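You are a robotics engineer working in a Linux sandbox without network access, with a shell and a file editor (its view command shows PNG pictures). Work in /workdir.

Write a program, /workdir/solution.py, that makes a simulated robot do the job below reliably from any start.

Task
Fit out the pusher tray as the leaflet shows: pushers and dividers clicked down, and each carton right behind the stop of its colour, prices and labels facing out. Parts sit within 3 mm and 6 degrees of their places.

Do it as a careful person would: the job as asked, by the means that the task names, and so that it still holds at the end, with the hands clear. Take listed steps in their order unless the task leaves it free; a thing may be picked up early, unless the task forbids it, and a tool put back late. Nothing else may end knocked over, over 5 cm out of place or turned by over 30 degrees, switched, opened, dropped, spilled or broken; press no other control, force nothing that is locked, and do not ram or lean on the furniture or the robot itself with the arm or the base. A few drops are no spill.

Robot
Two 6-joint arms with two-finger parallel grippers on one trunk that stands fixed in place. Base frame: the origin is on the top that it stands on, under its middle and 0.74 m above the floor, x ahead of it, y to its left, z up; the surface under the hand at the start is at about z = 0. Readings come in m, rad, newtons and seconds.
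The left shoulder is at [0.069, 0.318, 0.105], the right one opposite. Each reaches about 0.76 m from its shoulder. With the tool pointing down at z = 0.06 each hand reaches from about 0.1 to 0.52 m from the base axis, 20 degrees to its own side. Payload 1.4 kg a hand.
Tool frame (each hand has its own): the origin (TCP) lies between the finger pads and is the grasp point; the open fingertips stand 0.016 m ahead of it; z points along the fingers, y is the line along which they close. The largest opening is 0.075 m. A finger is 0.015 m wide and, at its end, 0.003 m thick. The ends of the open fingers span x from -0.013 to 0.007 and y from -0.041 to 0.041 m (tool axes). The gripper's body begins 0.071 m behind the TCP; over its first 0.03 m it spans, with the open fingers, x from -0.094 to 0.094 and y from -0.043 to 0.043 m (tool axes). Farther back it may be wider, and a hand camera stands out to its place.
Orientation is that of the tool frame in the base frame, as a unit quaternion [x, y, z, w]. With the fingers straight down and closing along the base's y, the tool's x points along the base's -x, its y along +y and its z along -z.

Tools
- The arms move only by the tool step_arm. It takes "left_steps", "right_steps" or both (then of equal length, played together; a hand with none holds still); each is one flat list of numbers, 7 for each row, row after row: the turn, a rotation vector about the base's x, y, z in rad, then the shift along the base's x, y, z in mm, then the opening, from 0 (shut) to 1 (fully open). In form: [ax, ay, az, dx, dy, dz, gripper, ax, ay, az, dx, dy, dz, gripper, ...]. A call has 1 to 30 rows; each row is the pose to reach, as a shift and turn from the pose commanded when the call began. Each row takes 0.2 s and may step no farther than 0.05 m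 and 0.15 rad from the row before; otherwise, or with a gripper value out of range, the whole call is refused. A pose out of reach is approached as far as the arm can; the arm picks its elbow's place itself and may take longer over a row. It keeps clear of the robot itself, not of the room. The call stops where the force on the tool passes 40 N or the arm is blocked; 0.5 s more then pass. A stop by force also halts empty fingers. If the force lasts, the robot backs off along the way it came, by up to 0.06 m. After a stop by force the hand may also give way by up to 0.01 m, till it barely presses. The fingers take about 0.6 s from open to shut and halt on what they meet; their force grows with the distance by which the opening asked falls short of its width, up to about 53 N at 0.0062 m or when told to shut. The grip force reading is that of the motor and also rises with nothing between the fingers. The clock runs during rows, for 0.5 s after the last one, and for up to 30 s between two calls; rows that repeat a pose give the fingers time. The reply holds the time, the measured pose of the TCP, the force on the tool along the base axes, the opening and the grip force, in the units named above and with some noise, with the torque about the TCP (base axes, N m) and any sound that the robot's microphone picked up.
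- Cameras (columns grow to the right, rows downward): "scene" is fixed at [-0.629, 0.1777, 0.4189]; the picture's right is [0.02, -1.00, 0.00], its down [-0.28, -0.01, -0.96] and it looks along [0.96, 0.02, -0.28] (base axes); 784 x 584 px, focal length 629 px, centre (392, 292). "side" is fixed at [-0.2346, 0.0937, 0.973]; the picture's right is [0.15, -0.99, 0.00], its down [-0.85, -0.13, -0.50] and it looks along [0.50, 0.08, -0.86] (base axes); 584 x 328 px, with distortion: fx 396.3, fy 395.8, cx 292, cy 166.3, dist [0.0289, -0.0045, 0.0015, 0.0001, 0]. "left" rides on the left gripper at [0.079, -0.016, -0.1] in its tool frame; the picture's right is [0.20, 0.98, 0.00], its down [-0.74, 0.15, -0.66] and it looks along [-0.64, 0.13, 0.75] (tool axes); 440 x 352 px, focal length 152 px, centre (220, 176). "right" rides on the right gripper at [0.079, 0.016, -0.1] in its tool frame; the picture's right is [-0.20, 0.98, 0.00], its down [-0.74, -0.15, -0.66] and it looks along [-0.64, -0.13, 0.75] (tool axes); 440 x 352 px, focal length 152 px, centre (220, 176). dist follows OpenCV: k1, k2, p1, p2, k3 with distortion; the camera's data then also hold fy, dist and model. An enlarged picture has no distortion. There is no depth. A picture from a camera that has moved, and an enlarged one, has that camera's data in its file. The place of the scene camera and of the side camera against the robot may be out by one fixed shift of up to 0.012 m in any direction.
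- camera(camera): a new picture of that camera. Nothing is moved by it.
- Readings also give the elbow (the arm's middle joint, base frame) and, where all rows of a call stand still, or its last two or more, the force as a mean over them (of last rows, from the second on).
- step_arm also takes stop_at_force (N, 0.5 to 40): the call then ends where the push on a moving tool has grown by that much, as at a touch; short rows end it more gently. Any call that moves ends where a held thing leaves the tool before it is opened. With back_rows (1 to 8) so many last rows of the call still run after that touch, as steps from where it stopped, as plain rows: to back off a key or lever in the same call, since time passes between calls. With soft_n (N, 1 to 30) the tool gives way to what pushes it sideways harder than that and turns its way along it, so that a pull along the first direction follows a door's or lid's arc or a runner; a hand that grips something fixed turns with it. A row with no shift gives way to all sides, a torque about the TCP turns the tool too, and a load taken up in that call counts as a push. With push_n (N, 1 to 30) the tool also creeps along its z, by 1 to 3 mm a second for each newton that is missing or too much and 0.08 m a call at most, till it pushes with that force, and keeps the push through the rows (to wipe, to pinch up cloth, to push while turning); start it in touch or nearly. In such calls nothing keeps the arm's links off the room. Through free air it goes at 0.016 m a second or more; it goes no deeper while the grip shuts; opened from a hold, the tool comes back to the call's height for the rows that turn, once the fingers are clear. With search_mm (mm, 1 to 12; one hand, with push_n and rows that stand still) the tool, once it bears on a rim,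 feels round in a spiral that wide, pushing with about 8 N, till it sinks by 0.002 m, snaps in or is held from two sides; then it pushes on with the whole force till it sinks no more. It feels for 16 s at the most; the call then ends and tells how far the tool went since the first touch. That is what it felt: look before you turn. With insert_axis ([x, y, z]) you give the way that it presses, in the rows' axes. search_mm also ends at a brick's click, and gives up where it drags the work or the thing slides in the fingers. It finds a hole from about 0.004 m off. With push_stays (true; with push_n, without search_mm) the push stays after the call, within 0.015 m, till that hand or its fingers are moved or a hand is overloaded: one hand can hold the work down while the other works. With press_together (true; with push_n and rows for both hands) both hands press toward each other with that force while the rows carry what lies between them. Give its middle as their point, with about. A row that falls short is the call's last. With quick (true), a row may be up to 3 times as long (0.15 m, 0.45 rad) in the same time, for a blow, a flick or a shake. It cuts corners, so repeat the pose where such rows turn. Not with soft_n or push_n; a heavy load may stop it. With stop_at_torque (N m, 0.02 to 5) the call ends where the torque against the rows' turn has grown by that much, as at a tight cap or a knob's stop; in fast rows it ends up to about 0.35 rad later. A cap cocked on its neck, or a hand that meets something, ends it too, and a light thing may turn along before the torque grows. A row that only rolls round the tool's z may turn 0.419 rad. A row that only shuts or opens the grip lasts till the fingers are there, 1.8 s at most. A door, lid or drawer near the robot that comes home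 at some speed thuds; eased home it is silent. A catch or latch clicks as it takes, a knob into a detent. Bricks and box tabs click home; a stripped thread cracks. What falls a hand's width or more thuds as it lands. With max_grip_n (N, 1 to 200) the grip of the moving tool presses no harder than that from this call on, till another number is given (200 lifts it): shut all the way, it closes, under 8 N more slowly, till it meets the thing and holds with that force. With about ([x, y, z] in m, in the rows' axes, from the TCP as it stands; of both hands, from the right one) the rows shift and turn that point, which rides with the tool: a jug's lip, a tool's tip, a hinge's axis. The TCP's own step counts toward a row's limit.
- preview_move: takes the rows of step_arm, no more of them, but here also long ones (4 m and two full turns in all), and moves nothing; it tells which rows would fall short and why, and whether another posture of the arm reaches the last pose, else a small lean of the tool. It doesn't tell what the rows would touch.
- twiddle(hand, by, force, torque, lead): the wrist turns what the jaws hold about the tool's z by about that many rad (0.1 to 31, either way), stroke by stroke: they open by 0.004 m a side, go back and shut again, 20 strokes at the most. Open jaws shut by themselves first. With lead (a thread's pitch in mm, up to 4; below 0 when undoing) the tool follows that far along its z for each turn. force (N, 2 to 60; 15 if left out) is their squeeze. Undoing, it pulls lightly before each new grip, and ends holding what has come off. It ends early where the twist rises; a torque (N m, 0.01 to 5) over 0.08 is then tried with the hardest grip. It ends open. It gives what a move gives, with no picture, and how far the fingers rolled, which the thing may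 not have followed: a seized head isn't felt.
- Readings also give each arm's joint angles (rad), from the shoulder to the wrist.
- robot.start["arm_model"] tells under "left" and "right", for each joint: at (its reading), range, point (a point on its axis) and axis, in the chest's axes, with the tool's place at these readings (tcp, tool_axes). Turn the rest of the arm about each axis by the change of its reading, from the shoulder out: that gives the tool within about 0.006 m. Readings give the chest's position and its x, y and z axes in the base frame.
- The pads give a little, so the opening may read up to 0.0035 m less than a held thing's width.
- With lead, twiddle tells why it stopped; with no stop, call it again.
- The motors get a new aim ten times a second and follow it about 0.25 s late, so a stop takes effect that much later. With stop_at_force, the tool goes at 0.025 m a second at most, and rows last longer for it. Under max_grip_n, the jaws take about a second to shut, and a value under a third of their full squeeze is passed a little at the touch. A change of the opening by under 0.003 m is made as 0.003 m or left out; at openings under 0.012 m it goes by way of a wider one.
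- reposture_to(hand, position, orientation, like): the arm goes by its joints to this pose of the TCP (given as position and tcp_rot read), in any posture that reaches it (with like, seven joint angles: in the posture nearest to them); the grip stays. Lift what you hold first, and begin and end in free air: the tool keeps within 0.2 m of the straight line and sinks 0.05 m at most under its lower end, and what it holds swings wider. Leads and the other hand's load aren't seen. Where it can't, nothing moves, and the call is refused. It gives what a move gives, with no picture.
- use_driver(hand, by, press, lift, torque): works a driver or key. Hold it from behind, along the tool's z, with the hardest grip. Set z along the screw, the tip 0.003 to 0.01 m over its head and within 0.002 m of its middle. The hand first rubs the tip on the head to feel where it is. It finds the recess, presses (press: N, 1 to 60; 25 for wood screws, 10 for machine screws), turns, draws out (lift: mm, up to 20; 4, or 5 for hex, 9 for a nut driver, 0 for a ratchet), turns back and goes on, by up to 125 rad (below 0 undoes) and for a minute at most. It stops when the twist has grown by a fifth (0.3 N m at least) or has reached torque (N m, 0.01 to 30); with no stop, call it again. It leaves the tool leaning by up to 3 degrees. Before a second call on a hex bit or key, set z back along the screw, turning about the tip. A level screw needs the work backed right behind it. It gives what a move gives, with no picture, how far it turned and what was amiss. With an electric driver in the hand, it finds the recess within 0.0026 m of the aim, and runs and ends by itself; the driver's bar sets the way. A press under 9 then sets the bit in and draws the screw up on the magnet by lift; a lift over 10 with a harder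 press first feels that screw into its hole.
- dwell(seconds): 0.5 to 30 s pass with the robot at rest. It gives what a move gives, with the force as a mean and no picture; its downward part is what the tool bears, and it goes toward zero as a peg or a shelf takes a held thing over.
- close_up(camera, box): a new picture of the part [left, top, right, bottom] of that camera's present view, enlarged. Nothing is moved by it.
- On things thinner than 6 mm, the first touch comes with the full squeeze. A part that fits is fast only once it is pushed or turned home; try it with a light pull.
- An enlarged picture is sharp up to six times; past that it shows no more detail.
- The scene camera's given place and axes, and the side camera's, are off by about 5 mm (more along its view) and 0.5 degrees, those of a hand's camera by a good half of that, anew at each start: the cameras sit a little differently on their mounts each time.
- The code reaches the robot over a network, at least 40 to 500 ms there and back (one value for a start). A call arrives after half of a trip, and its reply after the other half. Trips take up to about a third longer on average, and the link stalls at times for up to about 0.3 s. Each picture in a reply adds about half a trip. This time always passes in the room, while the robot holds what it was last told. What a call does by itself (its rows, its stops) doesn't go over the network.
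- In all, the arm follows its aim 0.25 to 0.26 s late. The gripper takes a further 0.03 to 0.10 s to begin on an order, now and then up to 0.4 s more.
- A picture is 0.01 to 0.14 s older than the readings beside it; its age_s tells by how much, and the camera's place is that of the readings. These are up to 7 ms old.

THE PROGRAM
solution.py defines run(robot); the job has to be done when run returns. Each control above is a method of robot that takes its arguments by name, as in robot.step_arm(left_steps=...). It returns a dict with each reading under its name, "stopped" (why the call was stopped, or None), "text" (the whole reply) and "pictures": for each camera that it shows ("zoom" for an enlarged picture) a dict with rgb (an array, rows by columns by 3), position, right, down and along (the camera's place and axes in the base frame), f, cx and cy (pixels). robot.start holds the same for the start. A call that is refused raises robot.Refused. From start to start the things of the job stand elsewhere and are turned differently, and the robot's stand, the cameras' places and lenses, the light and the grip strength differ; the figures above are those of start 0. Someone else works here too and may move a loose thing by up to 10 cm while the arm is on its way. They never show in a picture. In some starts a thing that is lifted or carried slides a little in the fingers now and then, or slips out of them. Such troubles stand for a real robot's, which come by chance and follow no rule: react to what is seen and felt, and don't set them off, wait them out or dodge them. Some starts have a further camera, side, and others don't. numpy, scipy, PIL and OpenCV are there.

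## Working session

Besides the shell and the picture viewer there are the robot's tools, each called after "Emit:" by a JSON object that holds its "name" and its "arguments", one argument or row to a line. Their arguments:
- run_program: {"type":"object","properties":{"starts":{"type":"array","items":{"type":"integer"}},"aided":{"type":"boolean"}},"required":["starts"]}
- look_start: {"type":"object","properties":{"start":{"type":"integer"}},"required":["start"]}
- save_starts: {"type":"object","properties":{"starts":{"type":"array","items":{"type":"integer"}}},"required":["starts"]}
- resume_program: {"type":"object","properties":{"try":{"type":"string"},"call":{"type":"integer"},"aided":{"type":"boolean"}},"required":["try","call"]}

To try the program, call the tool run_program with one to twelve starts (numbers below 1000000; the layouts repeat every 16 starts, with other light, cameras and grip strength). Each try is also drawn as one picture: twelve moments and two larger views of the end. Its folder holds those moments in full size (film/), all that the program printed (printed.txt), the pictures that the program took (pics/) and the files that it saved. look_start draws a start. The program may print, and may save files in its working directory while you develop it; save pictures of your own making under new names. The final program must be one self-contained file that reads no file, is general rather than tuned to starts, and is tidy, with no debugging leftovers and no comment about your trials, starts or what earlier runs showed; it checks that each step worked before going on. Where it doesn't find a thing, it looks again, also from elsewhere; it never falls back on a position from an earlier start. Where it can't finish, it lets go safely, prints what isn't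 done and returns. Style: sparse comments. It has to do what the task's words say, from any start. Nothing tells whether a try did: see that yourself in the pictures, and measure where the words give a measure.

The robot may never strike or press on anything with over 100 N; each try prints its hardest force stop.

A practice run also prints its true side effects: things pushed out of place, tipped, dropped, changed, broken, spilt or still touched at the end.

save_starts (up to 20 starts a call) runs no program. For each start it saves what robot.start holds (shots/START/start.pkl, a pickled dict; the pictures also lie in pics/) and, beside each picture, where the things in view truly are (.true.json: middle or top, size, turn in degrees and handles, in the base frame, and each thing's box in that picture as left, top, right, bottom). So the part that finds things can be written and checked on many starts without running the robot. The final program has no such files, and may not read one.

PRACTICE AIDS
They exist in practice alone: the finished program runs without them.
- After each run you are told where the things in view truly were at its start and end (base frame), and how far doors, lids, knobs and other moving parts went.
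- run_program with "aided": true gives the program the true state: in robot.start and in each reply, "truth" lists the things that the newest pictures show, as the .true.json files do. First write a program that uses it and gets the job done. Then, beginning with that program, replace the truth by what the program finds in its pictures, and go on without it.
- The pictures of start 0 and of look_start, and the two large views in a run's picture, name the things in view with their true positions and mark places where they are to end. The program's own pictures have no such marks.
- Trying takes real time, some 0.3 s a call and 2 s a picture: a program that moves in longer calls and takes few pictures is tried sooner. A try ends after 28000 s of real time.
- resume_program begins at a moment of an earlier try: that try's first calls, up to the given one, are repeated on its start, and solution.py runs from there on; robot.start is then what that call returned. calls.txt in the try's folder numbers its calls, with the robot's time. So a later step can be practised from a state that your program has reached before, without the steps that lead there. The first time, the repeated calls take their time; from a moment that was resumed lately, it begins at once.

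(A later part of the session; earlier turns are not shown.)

```bash
cd /workdir; ls -la . src dev runs shots | head -120; cat dev/build.sh; cat src/00_head.py src/10_solids.py src/12_parts.py
```

```text
.:
total 72
drwxr-xr-x  9 agent agent  4096 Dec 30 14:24 .
drwxr-xr-x 22 root  root   4096 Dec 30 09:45 ..
drwxr-xr-x  2 agent agent  4096 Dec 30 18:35 dev
drwxr-xr-x  2 agent agent  4096 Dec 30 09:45 pics
drwxr-xr-x 15 agent agent  4096 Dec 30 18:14 runs
drwxr-xr-x 18 agent agent  4096 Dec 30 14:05 shots
-rw-r--r--  1 agent agent 34506 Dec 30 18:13 solution.py
drwxr-xr-x  2 agent agent  4096 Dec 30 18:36 src
drwxr-xr-x  3 agent agent  4096 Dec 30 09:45 start0
drwxr-xr-x  2 agent agent  4096 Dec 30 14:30 v

dev:
total 336
drwxr-xr-x 2 agent agent  4096 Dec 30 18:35 .
drwxr-xr-x 9 agent agent  4096 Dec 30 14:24 ..
-rw-r--r-- 1 agent agent  6522 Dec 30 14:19 C7.pkl
-rw-r--r-- 1 agent agent  1761 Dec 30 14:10 base0.py
-rwxr-xr-x 1 agent agent   190 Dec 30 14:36 build.sh
-rw-r--r-- 1 agent agent 27706 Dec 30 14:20 cal7.pkl
-rw-r--r-- 1 agent agent 28597 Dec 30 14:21 cal7b.pkl
-rw-r--r-- 1 agent agent  1781 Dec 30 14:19 dims.py
-rw-r--r-- 1 agent agent  3062 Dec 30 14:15 kin0.py
-rw-r--r-- 1 agent agent   618 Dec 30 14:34 lay.py
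-rw-r--r-- 1 agent agent   776 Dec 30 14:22 plot.py
-rw-r--r-- 1 agent agent  2283 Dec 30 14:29 pshapes.py
-rw-r--r-- 1 agent agent  1155 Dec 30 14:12 rect.py
-rw-r--r-- 1 agent agent 17919 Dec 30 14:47 s13above.pkl
-rw-r--r-- 1 agent agent 18099 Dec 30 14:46 s13cal.pkl
-rw-r--r-- 1 agent agent 18281 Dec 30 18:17 s13d.pkl
-rw-r--r-- 1 agent agent 18121 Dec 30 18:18 s13d1.pkl
-rw-r--r-- 1 agent agent 18112 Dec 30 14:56 s13p1.pkl
-rw-r--r-- 1 agent agent 18280 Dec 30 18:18 s13s.pkl
-rw-r--r-- 1 agent agent 18120 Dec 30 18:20 s13s1.pkl
-rw-r--r-- 1 agent agent   860 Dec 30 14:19 t1.py
-rw-r--r-- 1 agent agent  1396 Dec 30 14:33 t10.py
-rw-r--r-- 1 agent agent   322 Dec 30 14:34 t11.py
-rw-r--r-- 1 agent agent  1057 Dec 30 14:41 t12.py
-rw-r--r-- 1 agent agent   421 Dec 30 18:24 t13.py
-rw-r--r-- 1 agent agent   803 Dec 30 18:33 t14.py
-rw-r--r-- 1 agent agent  1568 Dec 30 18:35 t15.py
-rw-r--r-- 1 agent agent  1572 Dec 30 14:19 t2.py
-rw-r--r-- 1 agent agent  1787 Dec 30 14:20 t3.py
-rw-r--r-- 1 agent agent  1279 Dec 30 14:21 t4.py
-rw-r--r-- 1 agent agent  1869 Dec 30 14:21 t5.py
-rw-r--r-- 1 agent agent   681 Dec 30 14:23 t6.py
-rw-r--r-- 1 agent agent   993 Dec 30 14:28 t7.py
-rw-r--r-- 1 agent agent  1442 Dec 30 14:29 t8.py
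-rw-r--r-- 1 agent agent   979 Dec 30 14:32 t9.py
-rw-r--r-- 1 agent agent   663 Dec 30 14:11 tile.py
-rw-r--r-- 1 agent agent  2810 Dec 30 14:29 util.py
-rw-r--r-- 1 agent agent  7890 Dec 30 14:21 vis0.py
-rw-r--r-- 1 agent agent  8756 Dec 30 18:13 x0.py
-rw-r--r-- 1 agent agent   607 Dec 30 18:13 x1.py

runs:
total 60
drwxr-xr-x 15 agent agent 4096 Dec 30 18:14 .
drwxr-xr-x  9 agent agent 4096 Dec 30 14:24 ..
drwxr-xr-x  3 agent agent 4096 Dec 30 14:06 002_start1
drwxr-xr-x  4 agent agent 4096 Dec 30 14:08 003_start13
drwxr-xr-x  4 agent agent 4096 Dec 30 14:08 003_start7
drwxr-xr-x  4 agent agent 4096 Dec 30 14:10 004_start15
drwxr-xr-x  4 agent agent 4096 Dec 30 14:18 005_start7
drwxr-xr-x  4 agent agent 4096 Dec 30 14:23 006_start0
drwxr-xr-x  4 agent agent 4096 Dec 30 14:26 007_start0
drwxr-xr-x  4 agent agent 4096 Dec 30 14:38 008_start13
drwxr-xr-x  4 agent agent 4096 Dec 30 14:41 009_start13
drwxr-xr-x  4 agent agent 4096 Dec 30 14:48 010_start13
drwxr-xr-x  4 agent agent 4096 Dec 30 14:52 011_start13
drwxr-xr-x  4 agent agent 4096 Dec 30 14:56 012_start13
drwxr-xr-x  4 agent agent 4096 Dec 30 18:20 013_start13

shots:
total 72
drwxr-xr-x 18 agent agent 4096 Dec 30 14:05 .
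drwxr-xr-x  9 agent agent 4096 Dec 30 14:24 ..
drwxr-xr-x  3 agent agent 4096 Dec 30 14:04 0
drwxr-xr-x  3 agent agent 4096 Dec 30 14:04 1
drwxr-xr-x  3 agent agent 4096 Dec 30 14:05 10
drwxr-xr-x  3 agent agent 4096 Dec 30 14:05 11
drwxr-xr-x  3 agent agent 4096 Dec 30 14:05 12
drwxr-xr-x  3 agent agent 4096 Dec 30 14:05 13
drwxr-xr-x  3 agent agent 4096 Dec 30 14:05 14
drwxr-xr-x  3 agent agent 4096 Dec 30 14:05 15
drwxr-xr-x  3 agent agent 4096 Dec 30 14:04 2
drwxr-xr-x  3 agent agent 4096 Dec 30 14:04 3
drwxr-xr-x  3 agent agent 4096 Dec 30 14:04 4
drwxr-xr-x  3 agent agent 4096 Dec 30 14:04 5
drwxr-xr-x  3 agent agent 4096 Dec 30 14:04 6
drwxr-xr-x  3 agent agent 4096 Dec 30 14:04 7
drwxr-xr-x  3 agent agent 4096 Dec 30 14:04 8
drwxr-xr-x  3 agent agent 4096 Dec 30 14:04 9

src:
total 52
drwxr-xr-x 2 agent agent 4096 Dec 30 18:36 .
drwxr-xr-x 9 agent agent 4096 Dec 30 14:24 ..
-rw-r--r-- 1 agent agent 1862 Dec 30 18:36 00_head.py
-rw-r--r-- 1 agent agent 2829 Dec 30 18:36 10_solids.py
-rw-r--r-- 1 agent agent 2708 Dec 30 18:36 12_parts.py
-rw-r--r-- 1 agent agent 7696 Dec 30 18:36 20_arm.py
-rw-r--r-- 1 agent agent 8979 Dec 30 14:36 30_fit.py
-rw-r--r-- 1 agent agent 3023 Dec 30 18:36 35_adjust.py
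-rw-r--r-- 1 agent agent 6839 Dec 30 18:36 40_space.py
#!/bin/bash
# usage: build.sh [dev files...]  -> solution.py
cd /workdir; cat src/*.py "$@" > solution.py; python3 -c "import ast;ast.parse(open('solution.py').read())" && wc -l solution.py
"""Fits out the pusher tray: pushers, dividers, lane stops, then cartons."""
import itertools
from functools import cached_property

import cv2
import numpy as np
from scipy.linalg import block_diag
from scipy.sparse.csgraph import dijkstra
from scipy.spatial import ConvexHull
from scipy.spatial.distance import cdist
from scipy.spatial.transform import Rotation

PI = np.pi
MM = 0.001
DEG = PI / 180
UP = np.array([0.0, 0.0, 1.0])


class Trouble(Exception):
    """A step did not work out; the caller may look again and retry."""


# ---------------------------------------------------------------- frames

def rotm(w):
    return cv2.Rodrigues(np.asarray(w, float))[0]


def rotv(R):
    return Rotation.from_matrix(R).as_rotvec()


def frame(p=(0, 0, 0), R=None):
    T = np.eye(4)
    T[:3, 3] = p
    if R is not None:
        T[:3, :3] = R
    return T


def shift(x=0.0, y=0.0, z=0.0):
    return frame((x, y, z))


def turn(x=0.0, y=0.0, z=0.0):
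    return frame(R=rotm((x, y, z)))


def flat(x, y, yaw, z=0.0):
    return frame((x, y, z), rotm((0, 0, yaw)))


def inv(T):
    return frame(-T[:3, :3].T @ T[:3, 3], T[:3, :3].T)


def place(T, P):
    return np.asarray(P) @ T[:3, :3].T + T[:3, 3]


def nudge(d):
    return frame(d[:3], rotm(d[3:]))


def offset(A, B):
    """Shift and turn that lead from A to B, in A's axes."""
    D = inv(A) @ B
    return np.r_[D[:3, 3], rotv(D[:3, :3])]


def apart(A, B):
    d = offset(A, B)
    return np.linalg.norm(d[:3]), np.linalg.norm(d[3:])


def blend(A, B, t):
    w = rotv(B[:3, :3] @ A[:3, :3].T)
    return frame(A[:3, 3] + t * (B[:3, 3] - A[:3, 3]), rotm(t * w) @ A[:3, :3])


def yaw_of(T):
    return np.arctan2(-T[0, 1], T[1, 1])


def wrap(a, period=2 * PI):
    return (a + period / 2) % period - period / 2


def unit(v):
    return v / (np.linalg.norm(v, axis=-1, keepdims=True) + 1e-12)


# ---------------------------------------------------------------- shapes

class Solid:
    """A convex piece (corners in mm) with rounded edges and a colour."""

    def __init__(self, corners, bevel, rgb):
        self.corners = np.array(corners, float) * MM
        self.bevel, self.rgb = bevel * MM, rgb
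        planes = ConvexHull(self.corners).equations
        self.planes = planes[np.unique(np.round(planes * (1, 1, 1, 100), 3) + 0.0, axis=0, return_index=True)[1]]

    def edges(self):
        """Rows of: both ends (on the rounding's axis), both faces' normals, radius."""
        on = np.abs(self.corners @ self.planes[:, :3].T + self.planes[:, 3]) < 1e-6
        for i, j in itertools.combinations(range(len(self.planes)), 2):
            ends = self.corners[on[:, i] & on[:, j]]
            if len(ends) < 2 or np.linalg.norm(ends[0] - ends[-1]) < 1.5 * MM:
                continue
            m, n = self.planes[i, :3], self.planes[j, :3]
            sink = self.bevel * (m + n) / (1 + m @ n)
            trim = self.bevel * unit(ends[-1] - ends[0])
            if m @ n < 0.7:
                yield np.r_[ends[0] - sink + trim, ends[-1] - sink - trim, m, n, self.bevel]


def box(x0, x1, y0, y1, z0, z1, bevel=0.0, rgb=(60, 58, 55)):
    return Solid(list(itertools.product((x0, x1), (y0, y1), (z0, z1))), bevel, rgb)


class Shape:
    def __init__(self, solids):
        self.solids = solids
        most = max(len(s.planes) for s in solids)
        self.planes = np.array([np.resize(s.planes, (most, 4)) for s in solids], np.float32)
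        self.rgb = np.array([s.rgb for s in solids], float)
        self.edges = np.array([e for s in solids for e in s.edges()])
        self.corners = np.vstack([s.corners for s in solids])
        self.middle = (self.corners.min(0) + self.corners.max(0)) / 2
        self.radius = np.linalg.norm(self.corners - self.middle, axis=1).max()

    def distance(self, P):
        """How far points are from the shape (a lower bound outside, negative inside)."""
        d = np.asarray(P, np.float32) @ self.planes[..., :3].transpose(1, 2, 0) + self.planes[..., 3].T[:, None]
        return d.max(0).min(1)

    def skin(self, step):
        """Points all over the surface."""
        points = []
        for s in self.solids:
            for tri in s.corners[ConvexHull(s.corners).simplices]:
                n = int(np.ceil(np.linalg.norm(tri - tri[[1, 2, 0]], axis=1).max() / step * 1.5))
                w = np.array([(i, j, n - i - j) for i in range(n + 1) for j in range(n + 1 - i)]) / n
                points.append(w @ tri)
        P = np.vstack([self.corners] + points)
        P = P[self.distance(P) > -0.3 * MM]
        return P[np.unique(np.round(P / step), axis=0, return_index=True)[1]]

    @cached_property
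    def points(self):
        return self.skin(0.01)


TABLE = (205, 185, 135)
RAIL, BLACK, GREY, DARK, PALE = (175, 175, 168), (50, 48, 45), (140, 142, 137), (95, 96, 92), (215, 208, 185)
WOOD, PAPER = (175, 115, 55), (245, 232, 205)
PAINT = {'red': (205, 45, 30), 'green': (35, 135, 50), 'blue': (40, 90, 165)}
WIDTH = {'red': 44, 'green': 52, 'blue': 60}
LANES = ('red', 'green', 'blue')
FLOOR = 12.3


def lane_places():
    """Where the dividers and the middles of the lanes lie across the tray (mm)."""
    walls = np.cumsum([0] + [WIDTH[c] + 8.3 for c in LANES])
    walls -= walls[-1] / 2
    return walls, (walls[1:] + walls[:-1]) / 2


def tray_shape():
    walls, lanes = lane_places()
    notches = sorted([(x, 3.9) for x in walls] + [(x, 13) for x in lanes])
    xs = [-104.5] + [x + s * w / 2 for x, w in notches for s in (-1, 1)] + [104.5]
    solids = [box(-106, 106, -100, 92, 0.5, FLOOR, 2, BLACK), box(-104.5, 104.5, -98, -93.1, FLOOR, 26, 1, RAIL)]
    for x0, x1 in zip(xs[::2], xs[1::2]):
        solids += [box(x0, x1, s * 80.3, s * 88.3, FLOOR, 22, 1, RAIL) for s in (-1, 1)]
    for x0, x1 in zip([-104.5, *(walls[1:] - 3.5)], [*(walls[:-1] + 3.5), 104.5]):
        solids.append(box(x0, x1, -93.1, -88.3, FLOOR, 26, 1, RAIL))
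    return Shape(solids)


def pusher_shape():
    return Shape([box(-14, 14, -79.3, 79.3, 0, 10, 1.5, GREY), box(-6, 6, -87, -79.3, 0, 10, 1.5, GREY),
                  box(-6, 6, 79.3, 87, 0, 10, 1.5, GREY), box(-12.3, 12.3, 56, 76.5, 10, 34, 4, GREY),
                  box(-18.6, 18.6, 35.8, 39.5, 11, 70, 1.2, DARK), box(-8, 8, 39.5, 50, 11, 30, 1.2, DARK)])


def divider_shape():
    arc = [(75 + 12 * np.cos(a), 40 + 12 * np.sin(a)) for a in np.linspace(0, PI / 2, 4)] + [(87, 0)]
    plate = Solid([(x, s * y, z) for x in (-1.5, 1.5) for y, z in arc for s in (-1, 1)], 0.5, PALE)
    return Shape([plate, box(-7, 7, -79.3, 79.3, 0, 6, 1, RAIL)])


def finger_shape(s):
    def slab(z0, x0, y0, z1, x1, y1):
        return Solid([(x, s * y, z) for z, xs, ys in ((z0, x0, y0), (z1, x1, y1)) for x in (xs, 7) for y in (0, ys)],
                     0, BLACK)
    return Shape([slab(16, -11, 3, -10, -30, 6), slab(-10, -30, 6, -52, -80, 23), slab(-48, -100, 24, -72, -100, 24)])


TRAY, PUSHER, DIVIDER = tray_shape(), pusher_shape(), divider_shape()
STOPS = {c: Shape([box(-w / 2, w / 2, -2, 2, 0, 44, 1, PAINT[c])]) for c, w in WIDTH.items()}
CARTONS = {c: Shape([box(-w / 2, w / 2, -15, 15, 0, 96, 0.5, PAINT[c])]) for c, w in WIDTH.items()}
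FINGERS = {s: finger_shape(s) for s in (-1, 1)}
PALM = Shape([box(-92, 14, -44, 44, -100, -60, 0, BLACK), box(-92, -14, -32, 32, -170, -100, 0, BLACK)])


def gripper(T, gap):
    return [(T, PALM)] + [(T @ shift(y=s * gap / 2), FINGERS[s]) for s in (-1, 1)]
```

```bash
cd /workdir; cat src/20_arm.py src/30_fit.py
```

```text
# ---------------------------------------------------------------- arms

SHOULDER, UPPER, FORE, WRIST, BEND = (0.02, 0.1052), 0.264, 0.2522, 0.074, 0.2403
TOOL = np.array([0.044, 0.0, 0.1663])
LOW = np.array([-2.5, -1.5, 0.1, -1.535, 0.1, -2.06])
HIGH = np.array([2.5, 2.0, 3.0, 1.535, 3.04, 2.06])
STICTION = np.array([0.7, 1.1, 1.3, -1.5, 1.2, 1.1]) * DEG
OPEN = 0.075


def spin(axis, a):
    R = np.zeros(np.shape(a) + (3, 3))
    i, j = (axis + 1) % 3, (axis + 2) % 3
    R[..., axis, axis] = 1
    R[..., i, i] = R[..., j, j] = np.cos(a)
    R[..., j, i] = np.sin(a)
    R[..., i, j] = -R[..., j, i]
    return R


def forward(q):
    """Tool poses over the arm's foot, and the places of shoulder, elbow and both wrist joints."""
    lean = np.cumsum(q[..., 1:4], -1) - (0, BEND, 0)
    links = np.stack([np.sin(lean), np.cos(lean)], -1) * [[UPPER], [FORE], [WRIST]]
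    rz = np.cumsum(np.concatenate([0 * links[..., :1, :] + SHOULDER, links], -2), -2)
    joints = np.stack([rz[..., 0] * np.cos(q[..., :1]), rz[..., 0] * np.sin(q[..., :1]), rz[..., 1]], -1)
    T = np.zeros(q.shape[:-1] + (4, 4))
    T[..., :3, :3] = spin(2, q[..., 0]) @ spin(1, lean[..., 2]) @ spin(0, q[..., 4] - PI / 2) @ spin(2, q[..., 5])
    T[..., :3, 3] = joints[..., 3, :] + T[..., :3, :3] @ TOOL
    T[..., 3, 3] = 1
    return T, joints


def backward(T, foot):
    """Joint angles for tool poses; out of reach the elbow comes out straight."""
    w = T[..., :3, 3] - TOOL[0] * T[..., :3, 0] - TOOL[2] * T[..., :3, 2] - foot
    heading = np.arctan2(w[..., 1], w[..., 0])
    c, s = np.cos(heading), np.sin(heading)
    across = [c * T[..., 1, i] - s * T[..., 0, i] for i in range(3)]
    lean = np.arctan2(c * T[..., 0, 2] + s * T[..., 1, 2], T[..., 2, 2]) % (2 * PI)
    r = np.hypot(w[..., 0], w[..., 1]) - SHOULDER[0] - WRIST * np.sin(lean)
    z = w[..., 2] - SHOULDER[1] - WRIST * np.cos(lean)
    elbow = np.arccos(((r * r + z * z - UPPER ** 2 - FORE ** 2) / (2 * UPPER * FORE)).clip(-1, 1))
    shoulder = np.arctan2(r, z) - np.arctan2(FORE * np.sin(elbow), UPPER + FORE * np.cos(elbow))
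    return np.stack([heading, shoulder, elbow + BEND, lean - shoulder - elbow - BEND,
                     np.arccos(across[2].clip(-1, 1)), np.arctan2(across[0], across[1])], -1)


def slack(q):
    """How far the joints are from their limits and from a straight elbow."""
    return np.minimum(np.minimum(q - LOW, HIGH - q).min(-1), 0.5 * (q[..., 2] - BEND - 0.3))


def camera_pose(data):
    R = np.array([data['right'], data['down'], data['along']], float).T
    return frame(data['position'], Rotation.from_matrix(R).as_matrix())


class Arm:
    """One arm. Joint angles are as the motors read them; poses are true ones, as far as the trim knows.

    The trim holds six joint offsets, four sags, the camera's offset and the foot's shift."""

    def __init__(self, robot, side):
        self.robot, self.side = robot, side
        self.foot = np.array([0.06, 0.3 if side == 'left' else -0.3, 0.0])
        self.trim = np.zeros(19)
        self.opening, self.squeeze, self.load, self.snapped = OPEN, 200, None, False
        self.read(robot.start)
        self.aim = self.q
        self.mount = inv(self.tool()) @ camera_pose(robot.start['pictures'][side])

    def read(self, reply):
        R = Rotation.from_quat(reply[self.side + '_tcp_rot']).as_matrix()
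        self.q = backward(frame(reply[self.side + '_position'], R), self.foot)
        self.gap = reply[self.side + '_finger_gap']
        self.force = np.array(reply[self.side + '_contact_force'])

    def error(self, q, trim):
        lean = np.sin(np.cumsum(q[..., 1:4], -1) - (0, BEND, 0)) * (0.5, 0.3, 0.12)
        weight = np.concatenate([0 * q[..., :1], np.cumsum(lean[..., ::-1], -1)[..., ::-1],
                                 -0.1 * np.cos(q[..., 4:5]), 0 * q[..., :1]], -1)
        return trim[:6] + weight * np.r_[0, trim[6:10], 0]

    def chain(self, q, trim=None):
        trim = self.trim if trim is None else trim
        T, joints = forward(q + self.error(q, trim))
        T[..., :3, 3] += self.foot + trim[16:]
        return T, joints + self.foot + trim[16:]

    def tool(self, q=None):
        return self.chain(self.q if q is None else q)[0]

    def camera(self, q, trim=None):
        trim = self.trim if trim is None else trim
        return self.chain(q, trim)[0] @ self.mount @ nudge(trim[10:16])

    def joints(self, T):
        q = backward(T, self.foot + self.trim[16:])
        return q - self.error(q - self.trim[:6], self.trim)

    def send(self, path, opening=None, squeeze=None, **options):
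        """Plays joint angles as rows, one each."""
        self.opening = self.opening if opening is None else opening
        if squeeze not in (None, self.squeeze):
            self.squeeze = options['max_grip_n'] = squeeze
        for i in range(0, len(path), 30):
            A, *poses = forward(np.array([self.aim, *path[i:i + 30]]))[0]
            rows = [np.r_[rotv(T[:3, :3] @ A[:3, :3].T), (T - A)[:3, 3] / MM, self.opening / OPEN] for T in poses]
            reply = self.robot.step_arm(**{self.side + '_steps': np.ravel(rows).tolist()}, **options)
            self.read(reply)
            self.snapped |= 'snap' in reply['text'] or 'click' in reply['text']
            self.aim = self.q if reply['stopped'] else path[i:i + 30][-1]
            log_reply(self, reply)  #D
            if reply['stopped']:
                raise Trouble(f"the {self.side} arm was stopped: {reply['stopped']}")

    def steps(self, q, start=None, stride=0.04):
        """Joint angles from the aim to q, finely enough for rows."""
        start = self.aim if start is None else start
        T = forward(np.linspace(start, q, 9))[0]
        n = 8 * max(max(np.divide(apart(A, B), (stride, 3 * stride))) for A, B in zip(T, T[1:]))
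        return list(np.linspace(start, q, int(n) + 2)[1:])

    def move(self, waypoints, **options):
        path = [self.aim]
        for q in waypoints:
            path += self.steps(q, path[-1]) + [q]
        self.send(path[1:], **options)

    def hold(self, rows=3, **options):
        self.send([self.aim] * rows, **options)

    @staticmethod
    def dithered(path, first, last):
        """The path with a shake on it, which frees the joints from their friction."""
        size = np.linspace(first, last, len(path)) * np.resize([1, 1, -1, -1], len(path))
        return list(np.array(path) + size[:, None] * STICTION) + [path[-1]] * 2

    def settle(self, T, within=1.2 * MM, tries=3):
        """Comes to rest at a pose nearby, in free air."""
        q = self.joints(T)
        for n in range(tries):
            self.send(self.steps(q, stride=0.02) + self.dithered([q] * 22, 1.5, 0.6))
            self.aim = self.q
            if np.less(apart(T, self.tool()), (within, 6 * within)).all():
                break
        log('   settle', n, offset(T, self.tool()) * U)  #D

    def creep(self, T, lead=0.0, stride=0.0015):
        """Goes straight and slowly to a pose; lead is added to the joints' aim."""
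        A, B = self.tool(self.aim), self.tool(self.joints(T) + lead)
        n = int(max(np.divide(apart(A, B), (stride, 5 * stride)))) + 4
        self.send(self.dithered(self.joints(np.array([blend(A, B, t) for t in np.linspace(0, 1, n)])), 1.05, 1.05))

    def creep_to(self, T, within=1.5 * MM):
        """Creeps, and once or twice more for what the arm has lagged."""
        self.creep(T)
        for _ in range(2):
            miss = apart(T, self.tool())[0]
            log('   creep', offset(T, self.tool()) * U, self.force)  #D
            if miss < within or np.linalg.norm(self.force) > 6:
                break
            self.creep(T, self.aim - self.q)


# ---------------------------------------------------------------- fitting shapes to pictures

class Picture:
    """One picture, balanced so that the table has its usual colour."""

    def __init__(self, data, table=None):
        self.f, self.centre = data['f'], np.array([data['cx'], data['cy']])
        raw = cv2.GaussianBlur(data['rgb'].astype(np.float32), (0, 0), 0.7)
        self.table = table_colour(raw) if table is None else table
        self.rgb = (raw * (np.array(TABLE) / self.table)).astype(np.float32)
        self.size = np.array(raw.shape[1::-1])

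    def pixel(self, X):
        return self.centre + self.f * X[..., :2] / np.maximum(X[..., 2:], 0.005)

    def ray(self, uv):
        return unit(np.concatenate([(uv - self.centre) / self.f, np.ones(uv.shape[:-1] + (1,))], -1))

    def shows(self, X, border=3):
        uv = self.pixel(X)
        return (X[..., 2] > 0.02) & (uv > border).all(-1) & (uv < self.size - border).all(-1)

    def sample(self, uv):
        q = (np.atleast_3d(uv) if uv.ndim == 3 else uv[:, None]).astype(np.float32) - 0.5
        out = cv2.remap(self.rgb, q[..., 0], q[..., 1], cv2.INTER_LINEAR, borderMode=cv2.BORDER_REPLICATE)
        return out if uv.ndim == 3 else out[:, 0]


def table_colour(rgb):
    c = cv2.blur(rgb, (5, 5))[::3, ::3].reshape(-1, 3) + 1
    warm, red = np.log(c[:, 1] / c[:, 2]), np.log(c[:, 0] / c[:, 1])
    likely = (warm > 0.12) & (warm < 0.7) & (red > -0.08) & (red < 0.33) & (c[:, 1] > 70) & (c[:, 0] < 250)
    if likely.sum() < 50:
        return np.array(TABLE, float)
    c, warm = c[likely], warm[likely]
    keep = (c[:, 1] >= np.percentile(c[:, 1], 45))
    keep &= warm >= np.percentile(warm[keep], 40)
    return np.median(c[keep], axis=0)


def cast(scene, eye, rays):
    """Distance to the first thing along each ray, and the colour to be expected there."""
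    depth = np.where(rays[:, 2] < -1e-3, -eye[2] / np.minimum(rays[:, 2], -1e-3), 9.0)
    rgb = np.tile(np.array(TABLE, float), (len(rays), 1))
    for T, shape in scene:
        to = place(T, shape.middle) - eye
        along = rays @ to
        idx = np.flatnonzero((to @ to - along ** 2 < shape.radius ** 2) & (along > -shape.radius))
        if not len(idx):
            continue
        normals = shape.planes[..., :3].transpose(1, 2, 0)
        height = (place(inv(T), eye) @ normals + shape.planes[..., 3].T).astype(np.float32)[:, None]
        slope = (rays[idx] @ T[:3, :3]).astype(np.float32) @ normals
        t = -height / np.where(slope == 0, np.float32(1e-9), slope)
        entry = np.where(slope < 0, t, -9)
        near, far = entry.max(0), np.where(slope < 0, 9, t).min(0)
        near[(near > far) | (near < 0)] = 99
        k, i = near.argmin(1), np.arange(len(idx))
        hit = near[i, k] < depth[idx]
        k, i = k[hit], i[hit]
        upness = shape.planes[k, entry[:, i, k].argmax(0), :3] @ T[2, :3]
        depth[idx[i]] = near[i, k]
        rgb[idx[i]] = shape.rgb[k] * (0.65 + 0.35 * upness[:, None].clip(-0.3, 1))
    return depth, rgb


def outline(shape, eye, step):
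    """Points on the edges that face the eye, about step rad apart, and the edges' directions."""
    e = shape.edges
    n = np.round(np.linalg.norm(unit(e[:, :3] - eye) - unit(e[:, 3:6] - eye), axis=1) / step).clip(1, 80).astype(int)
    k = np.repeat(np.arange(len(e)), n)
    t = (np.arange(len(k)) - np.repeat(np.cumsum(n) - n, n) + 0.5) / n[k]
    return (k, t) + edge_points(e[k], t, eye)


def edge_points(e, t, eye):
    P = e[:, :3] + t[:, None] * (e[:, 3:6] - e[:, :3])
    view = unit(eye - P)
    a, b = (view * e[:, 6:9]).sum(1), (view * e[:, 9:12]).sum(1)
    crease = (a > 0) & (b > 0)
    wa, wb = np.where(crease, 1, np.abs(b)), np.where(crease, 1, np.abs(a))
    P = P + e[:, 12:] * unit(wa[:, None] * e[:, 6:9] + wb[:, None] * e[:, 9:12])
    return P, unit(e[:, 3:6] - e[:, :3]), (a > 0) | (b > 0), crease


class Edges:
    """The visible edge points of a shape in one picture, and where the picture has them."""

    def __init__(self, pic, C, T, shape, others, step=7):
        self.pic, self.C = pic, C
        M = inv(C) @ T
        k, t, P, D, facing, crease = outline(shape, inv(M)[:3, 3], step / pic.f)
        keep = facing & pic.shows(place(M, P))
        k, t, P, D, crease = k[keep], t[keep], P[keep], D[keep], crease[keep]
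        X, D = place(M, P), D @ M[:3, :3].T
        uv = pic.pixel(X)
        normal = unit(pic.pixel(X + 1e-4 * D) - uv)[:, ::-1] * (1, -1)
        scale = np.abs(((pic.pixel(X + 1e-4 * unit(np.cross(X, D))) - uv) * normal).sum(1)) / 1e-4
        aside = normal * np.maximum(1.2, 1.0 * MM * scale)[:, None]
        rays = pic.ray(np.vstack([uv - aside, uv + aside, uv])) @ C[:3, :3].T
        depth, rgb = cast([(T, shape)] + others, C[:3, 3], rays)
        depth, rgb = depth.reshape(3, -1), np.log(rgb + 10).reshape(3, -1, 3)
        contrast = rgb[1] - rgb[0]
        far = np.linalg.norm(X, axis=1)
        keep = (depth[2] > far - 3 * MM) & (depth.min(0) > far - 20 * MM) & (np.linalg.norm(contrast, axis=1) > 0.1)
        self.k, self.t, self.P, self.normal, self.scale = k[keep], t[keep], P[keep], normal[keep], scale[keep]
        self.contrast, self.trust = contrast[keep], np.where(crease[keep], 0.4, 1.0)

    def search(self, T, reach):
        """Looks across each edge for the step in colour that it should make."""
        uv = self.pic.pixel(place(inv(self.C) @ T, self.P))
        width = np.maximum(1.0, reach * self.scale)
        half = int(min(2.5 * width.max(), 60)) + 3
        s = np.arange(-half, half + 1.0)
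        line = uv[:, None] + s[:, None] * self.normal[:, None]
        along = (self.normal[:, ::-1] * (1, -1))[:, None]
        colour = sum(self.pic.sample(line + o * along) for o in (-2, 0, 2)) / 3 + 10
        change = colour[:, 2:] - colour[:, :-2]
        level = cv2.blur(colour, (7, 1))[:, 1:-1]
        light = self.contrast.mean(1)[:, None]
        step = np.where(np.abs(light) > 0.3, change.mean(2) * np.sign(light), np.abs(change.mean(2)))
        hue = self.contrast - light
        hue = unit(hue) * (np.linalg.norm(hue, axis=1) > 0.08)[:, None]
        step = step + 1.5 * level.mean(2) * ((np.log(colour[:, 2:] / colour[:, :-2])) * hue[:, None]).sum(2)
        strength, s = step / level.mean(2), s[1:-1]
        peak = np.zeros(step.shape, bool)
        peak[:, 1:-1] = (step[:, 1:-1] >= step[:, :-2]) & (step[:, 1:-1] > step[:, 2:])
        merit = peak * strength.clip(0, 0.35) * np.exp(-0.5 * (s / width[:, None]) ** 2)
        i, j = np.arange(len(uv)), merit.argmax(1).clip(1, len(s) - 2)
        a, b, c = step[i, j - 1], step[i, j], step[i, j + 1]
        self.miss = s[j] + (0.5 * (a - c) / np.minimum(a - 2 * b + c, -1e-9)).clip(-0.5, 0.5)
        self.found = uv + self.miss[:, None] * self.normal
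        self.clear = ((strength[i, j] - 0.04) / 0.12).clip(0, 1) * peak[i, j]

    def equations(self, T, reach):
        M = inv(self.C) @ T
        X, n = place(M, self.P), self.normal
        r = ((self.found - self.pic.pixel(X)) * n).sum(1)
        G = np.c_[n, -(n * X[:, :2]).sum(1) / X[:, 2]] * (self.pic.f / X[:, 2:]) @ M[:3, :3]
        J = np.c_[G, np.cross(self.P, G)]
        sd = np.maximum(np.hypot(0.4, 0.15 * MM * self.scale), 0.4 * reach * self.scale)
        w = self.trust * self.clear / sd ** 2 / (1 + (r / sd) ** 2)
        return (J * w[:, None]).T @ J, J.T @ (w * r)

    def agreement(self):
        tolerance = np.hypot(0.8, 0.35 * MM * self.scale)
        return (self.trust * self.clear * np.exp(-0.5 * (self.miss / tolerance) ** 2)).sum(), self.trust.sum()


class Fit:
    """A shape's pose fitted to views [(picture, camera pose, other things in the way)]."""

    def __init__(self, views, shape, T, prior, reaches, step=7):
        mean, info = prior
        self.info, self.edges = np.zeros((6, 6)), []
        built = None
        for reach in np.array(reaches) * MM:
            if built is None or np.abs(place(T, shape.corners) - place(built, shape.corners)).max() > 1.5 * MM:
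                built = T
                self.edges = [e for e in (Edges(pic, C, T, shape, others, step) for pic, C, others in views) if len(e.P)]
            if not self.edges:
                break
            for e in self.edges:
                e.search(T, reach)
            for _ in range(2):
                self.info, g = map(sum, zip(*(e.equations(T, reach) for e in self.edges)))
                T = T @ nudge(np.linalg.solve(0.2 * self.info + info, 0.2 * g + info @ offset(T, mean)))
        for e in self.edges:
            e.search(T, 0.7 * MM)
        self.T = T
        self.hits, self.seen = np.sum([(0, 0)] + [e.agreement() for e in self.edges], axis=0)
        self.score = self.hits / (self.seen + 5)


def belief(T, across, up, tilt, spin):
    """A prior about T with spreads in the base's axes: sideways, upward, tilting and turning."""
    R = np.kron(np.eye(2), T[:3, :3])
    return T, R.T @ np.diag(1 / np.array([across, across, up, tilt, tilt, spin]) ** 2) @ R
```

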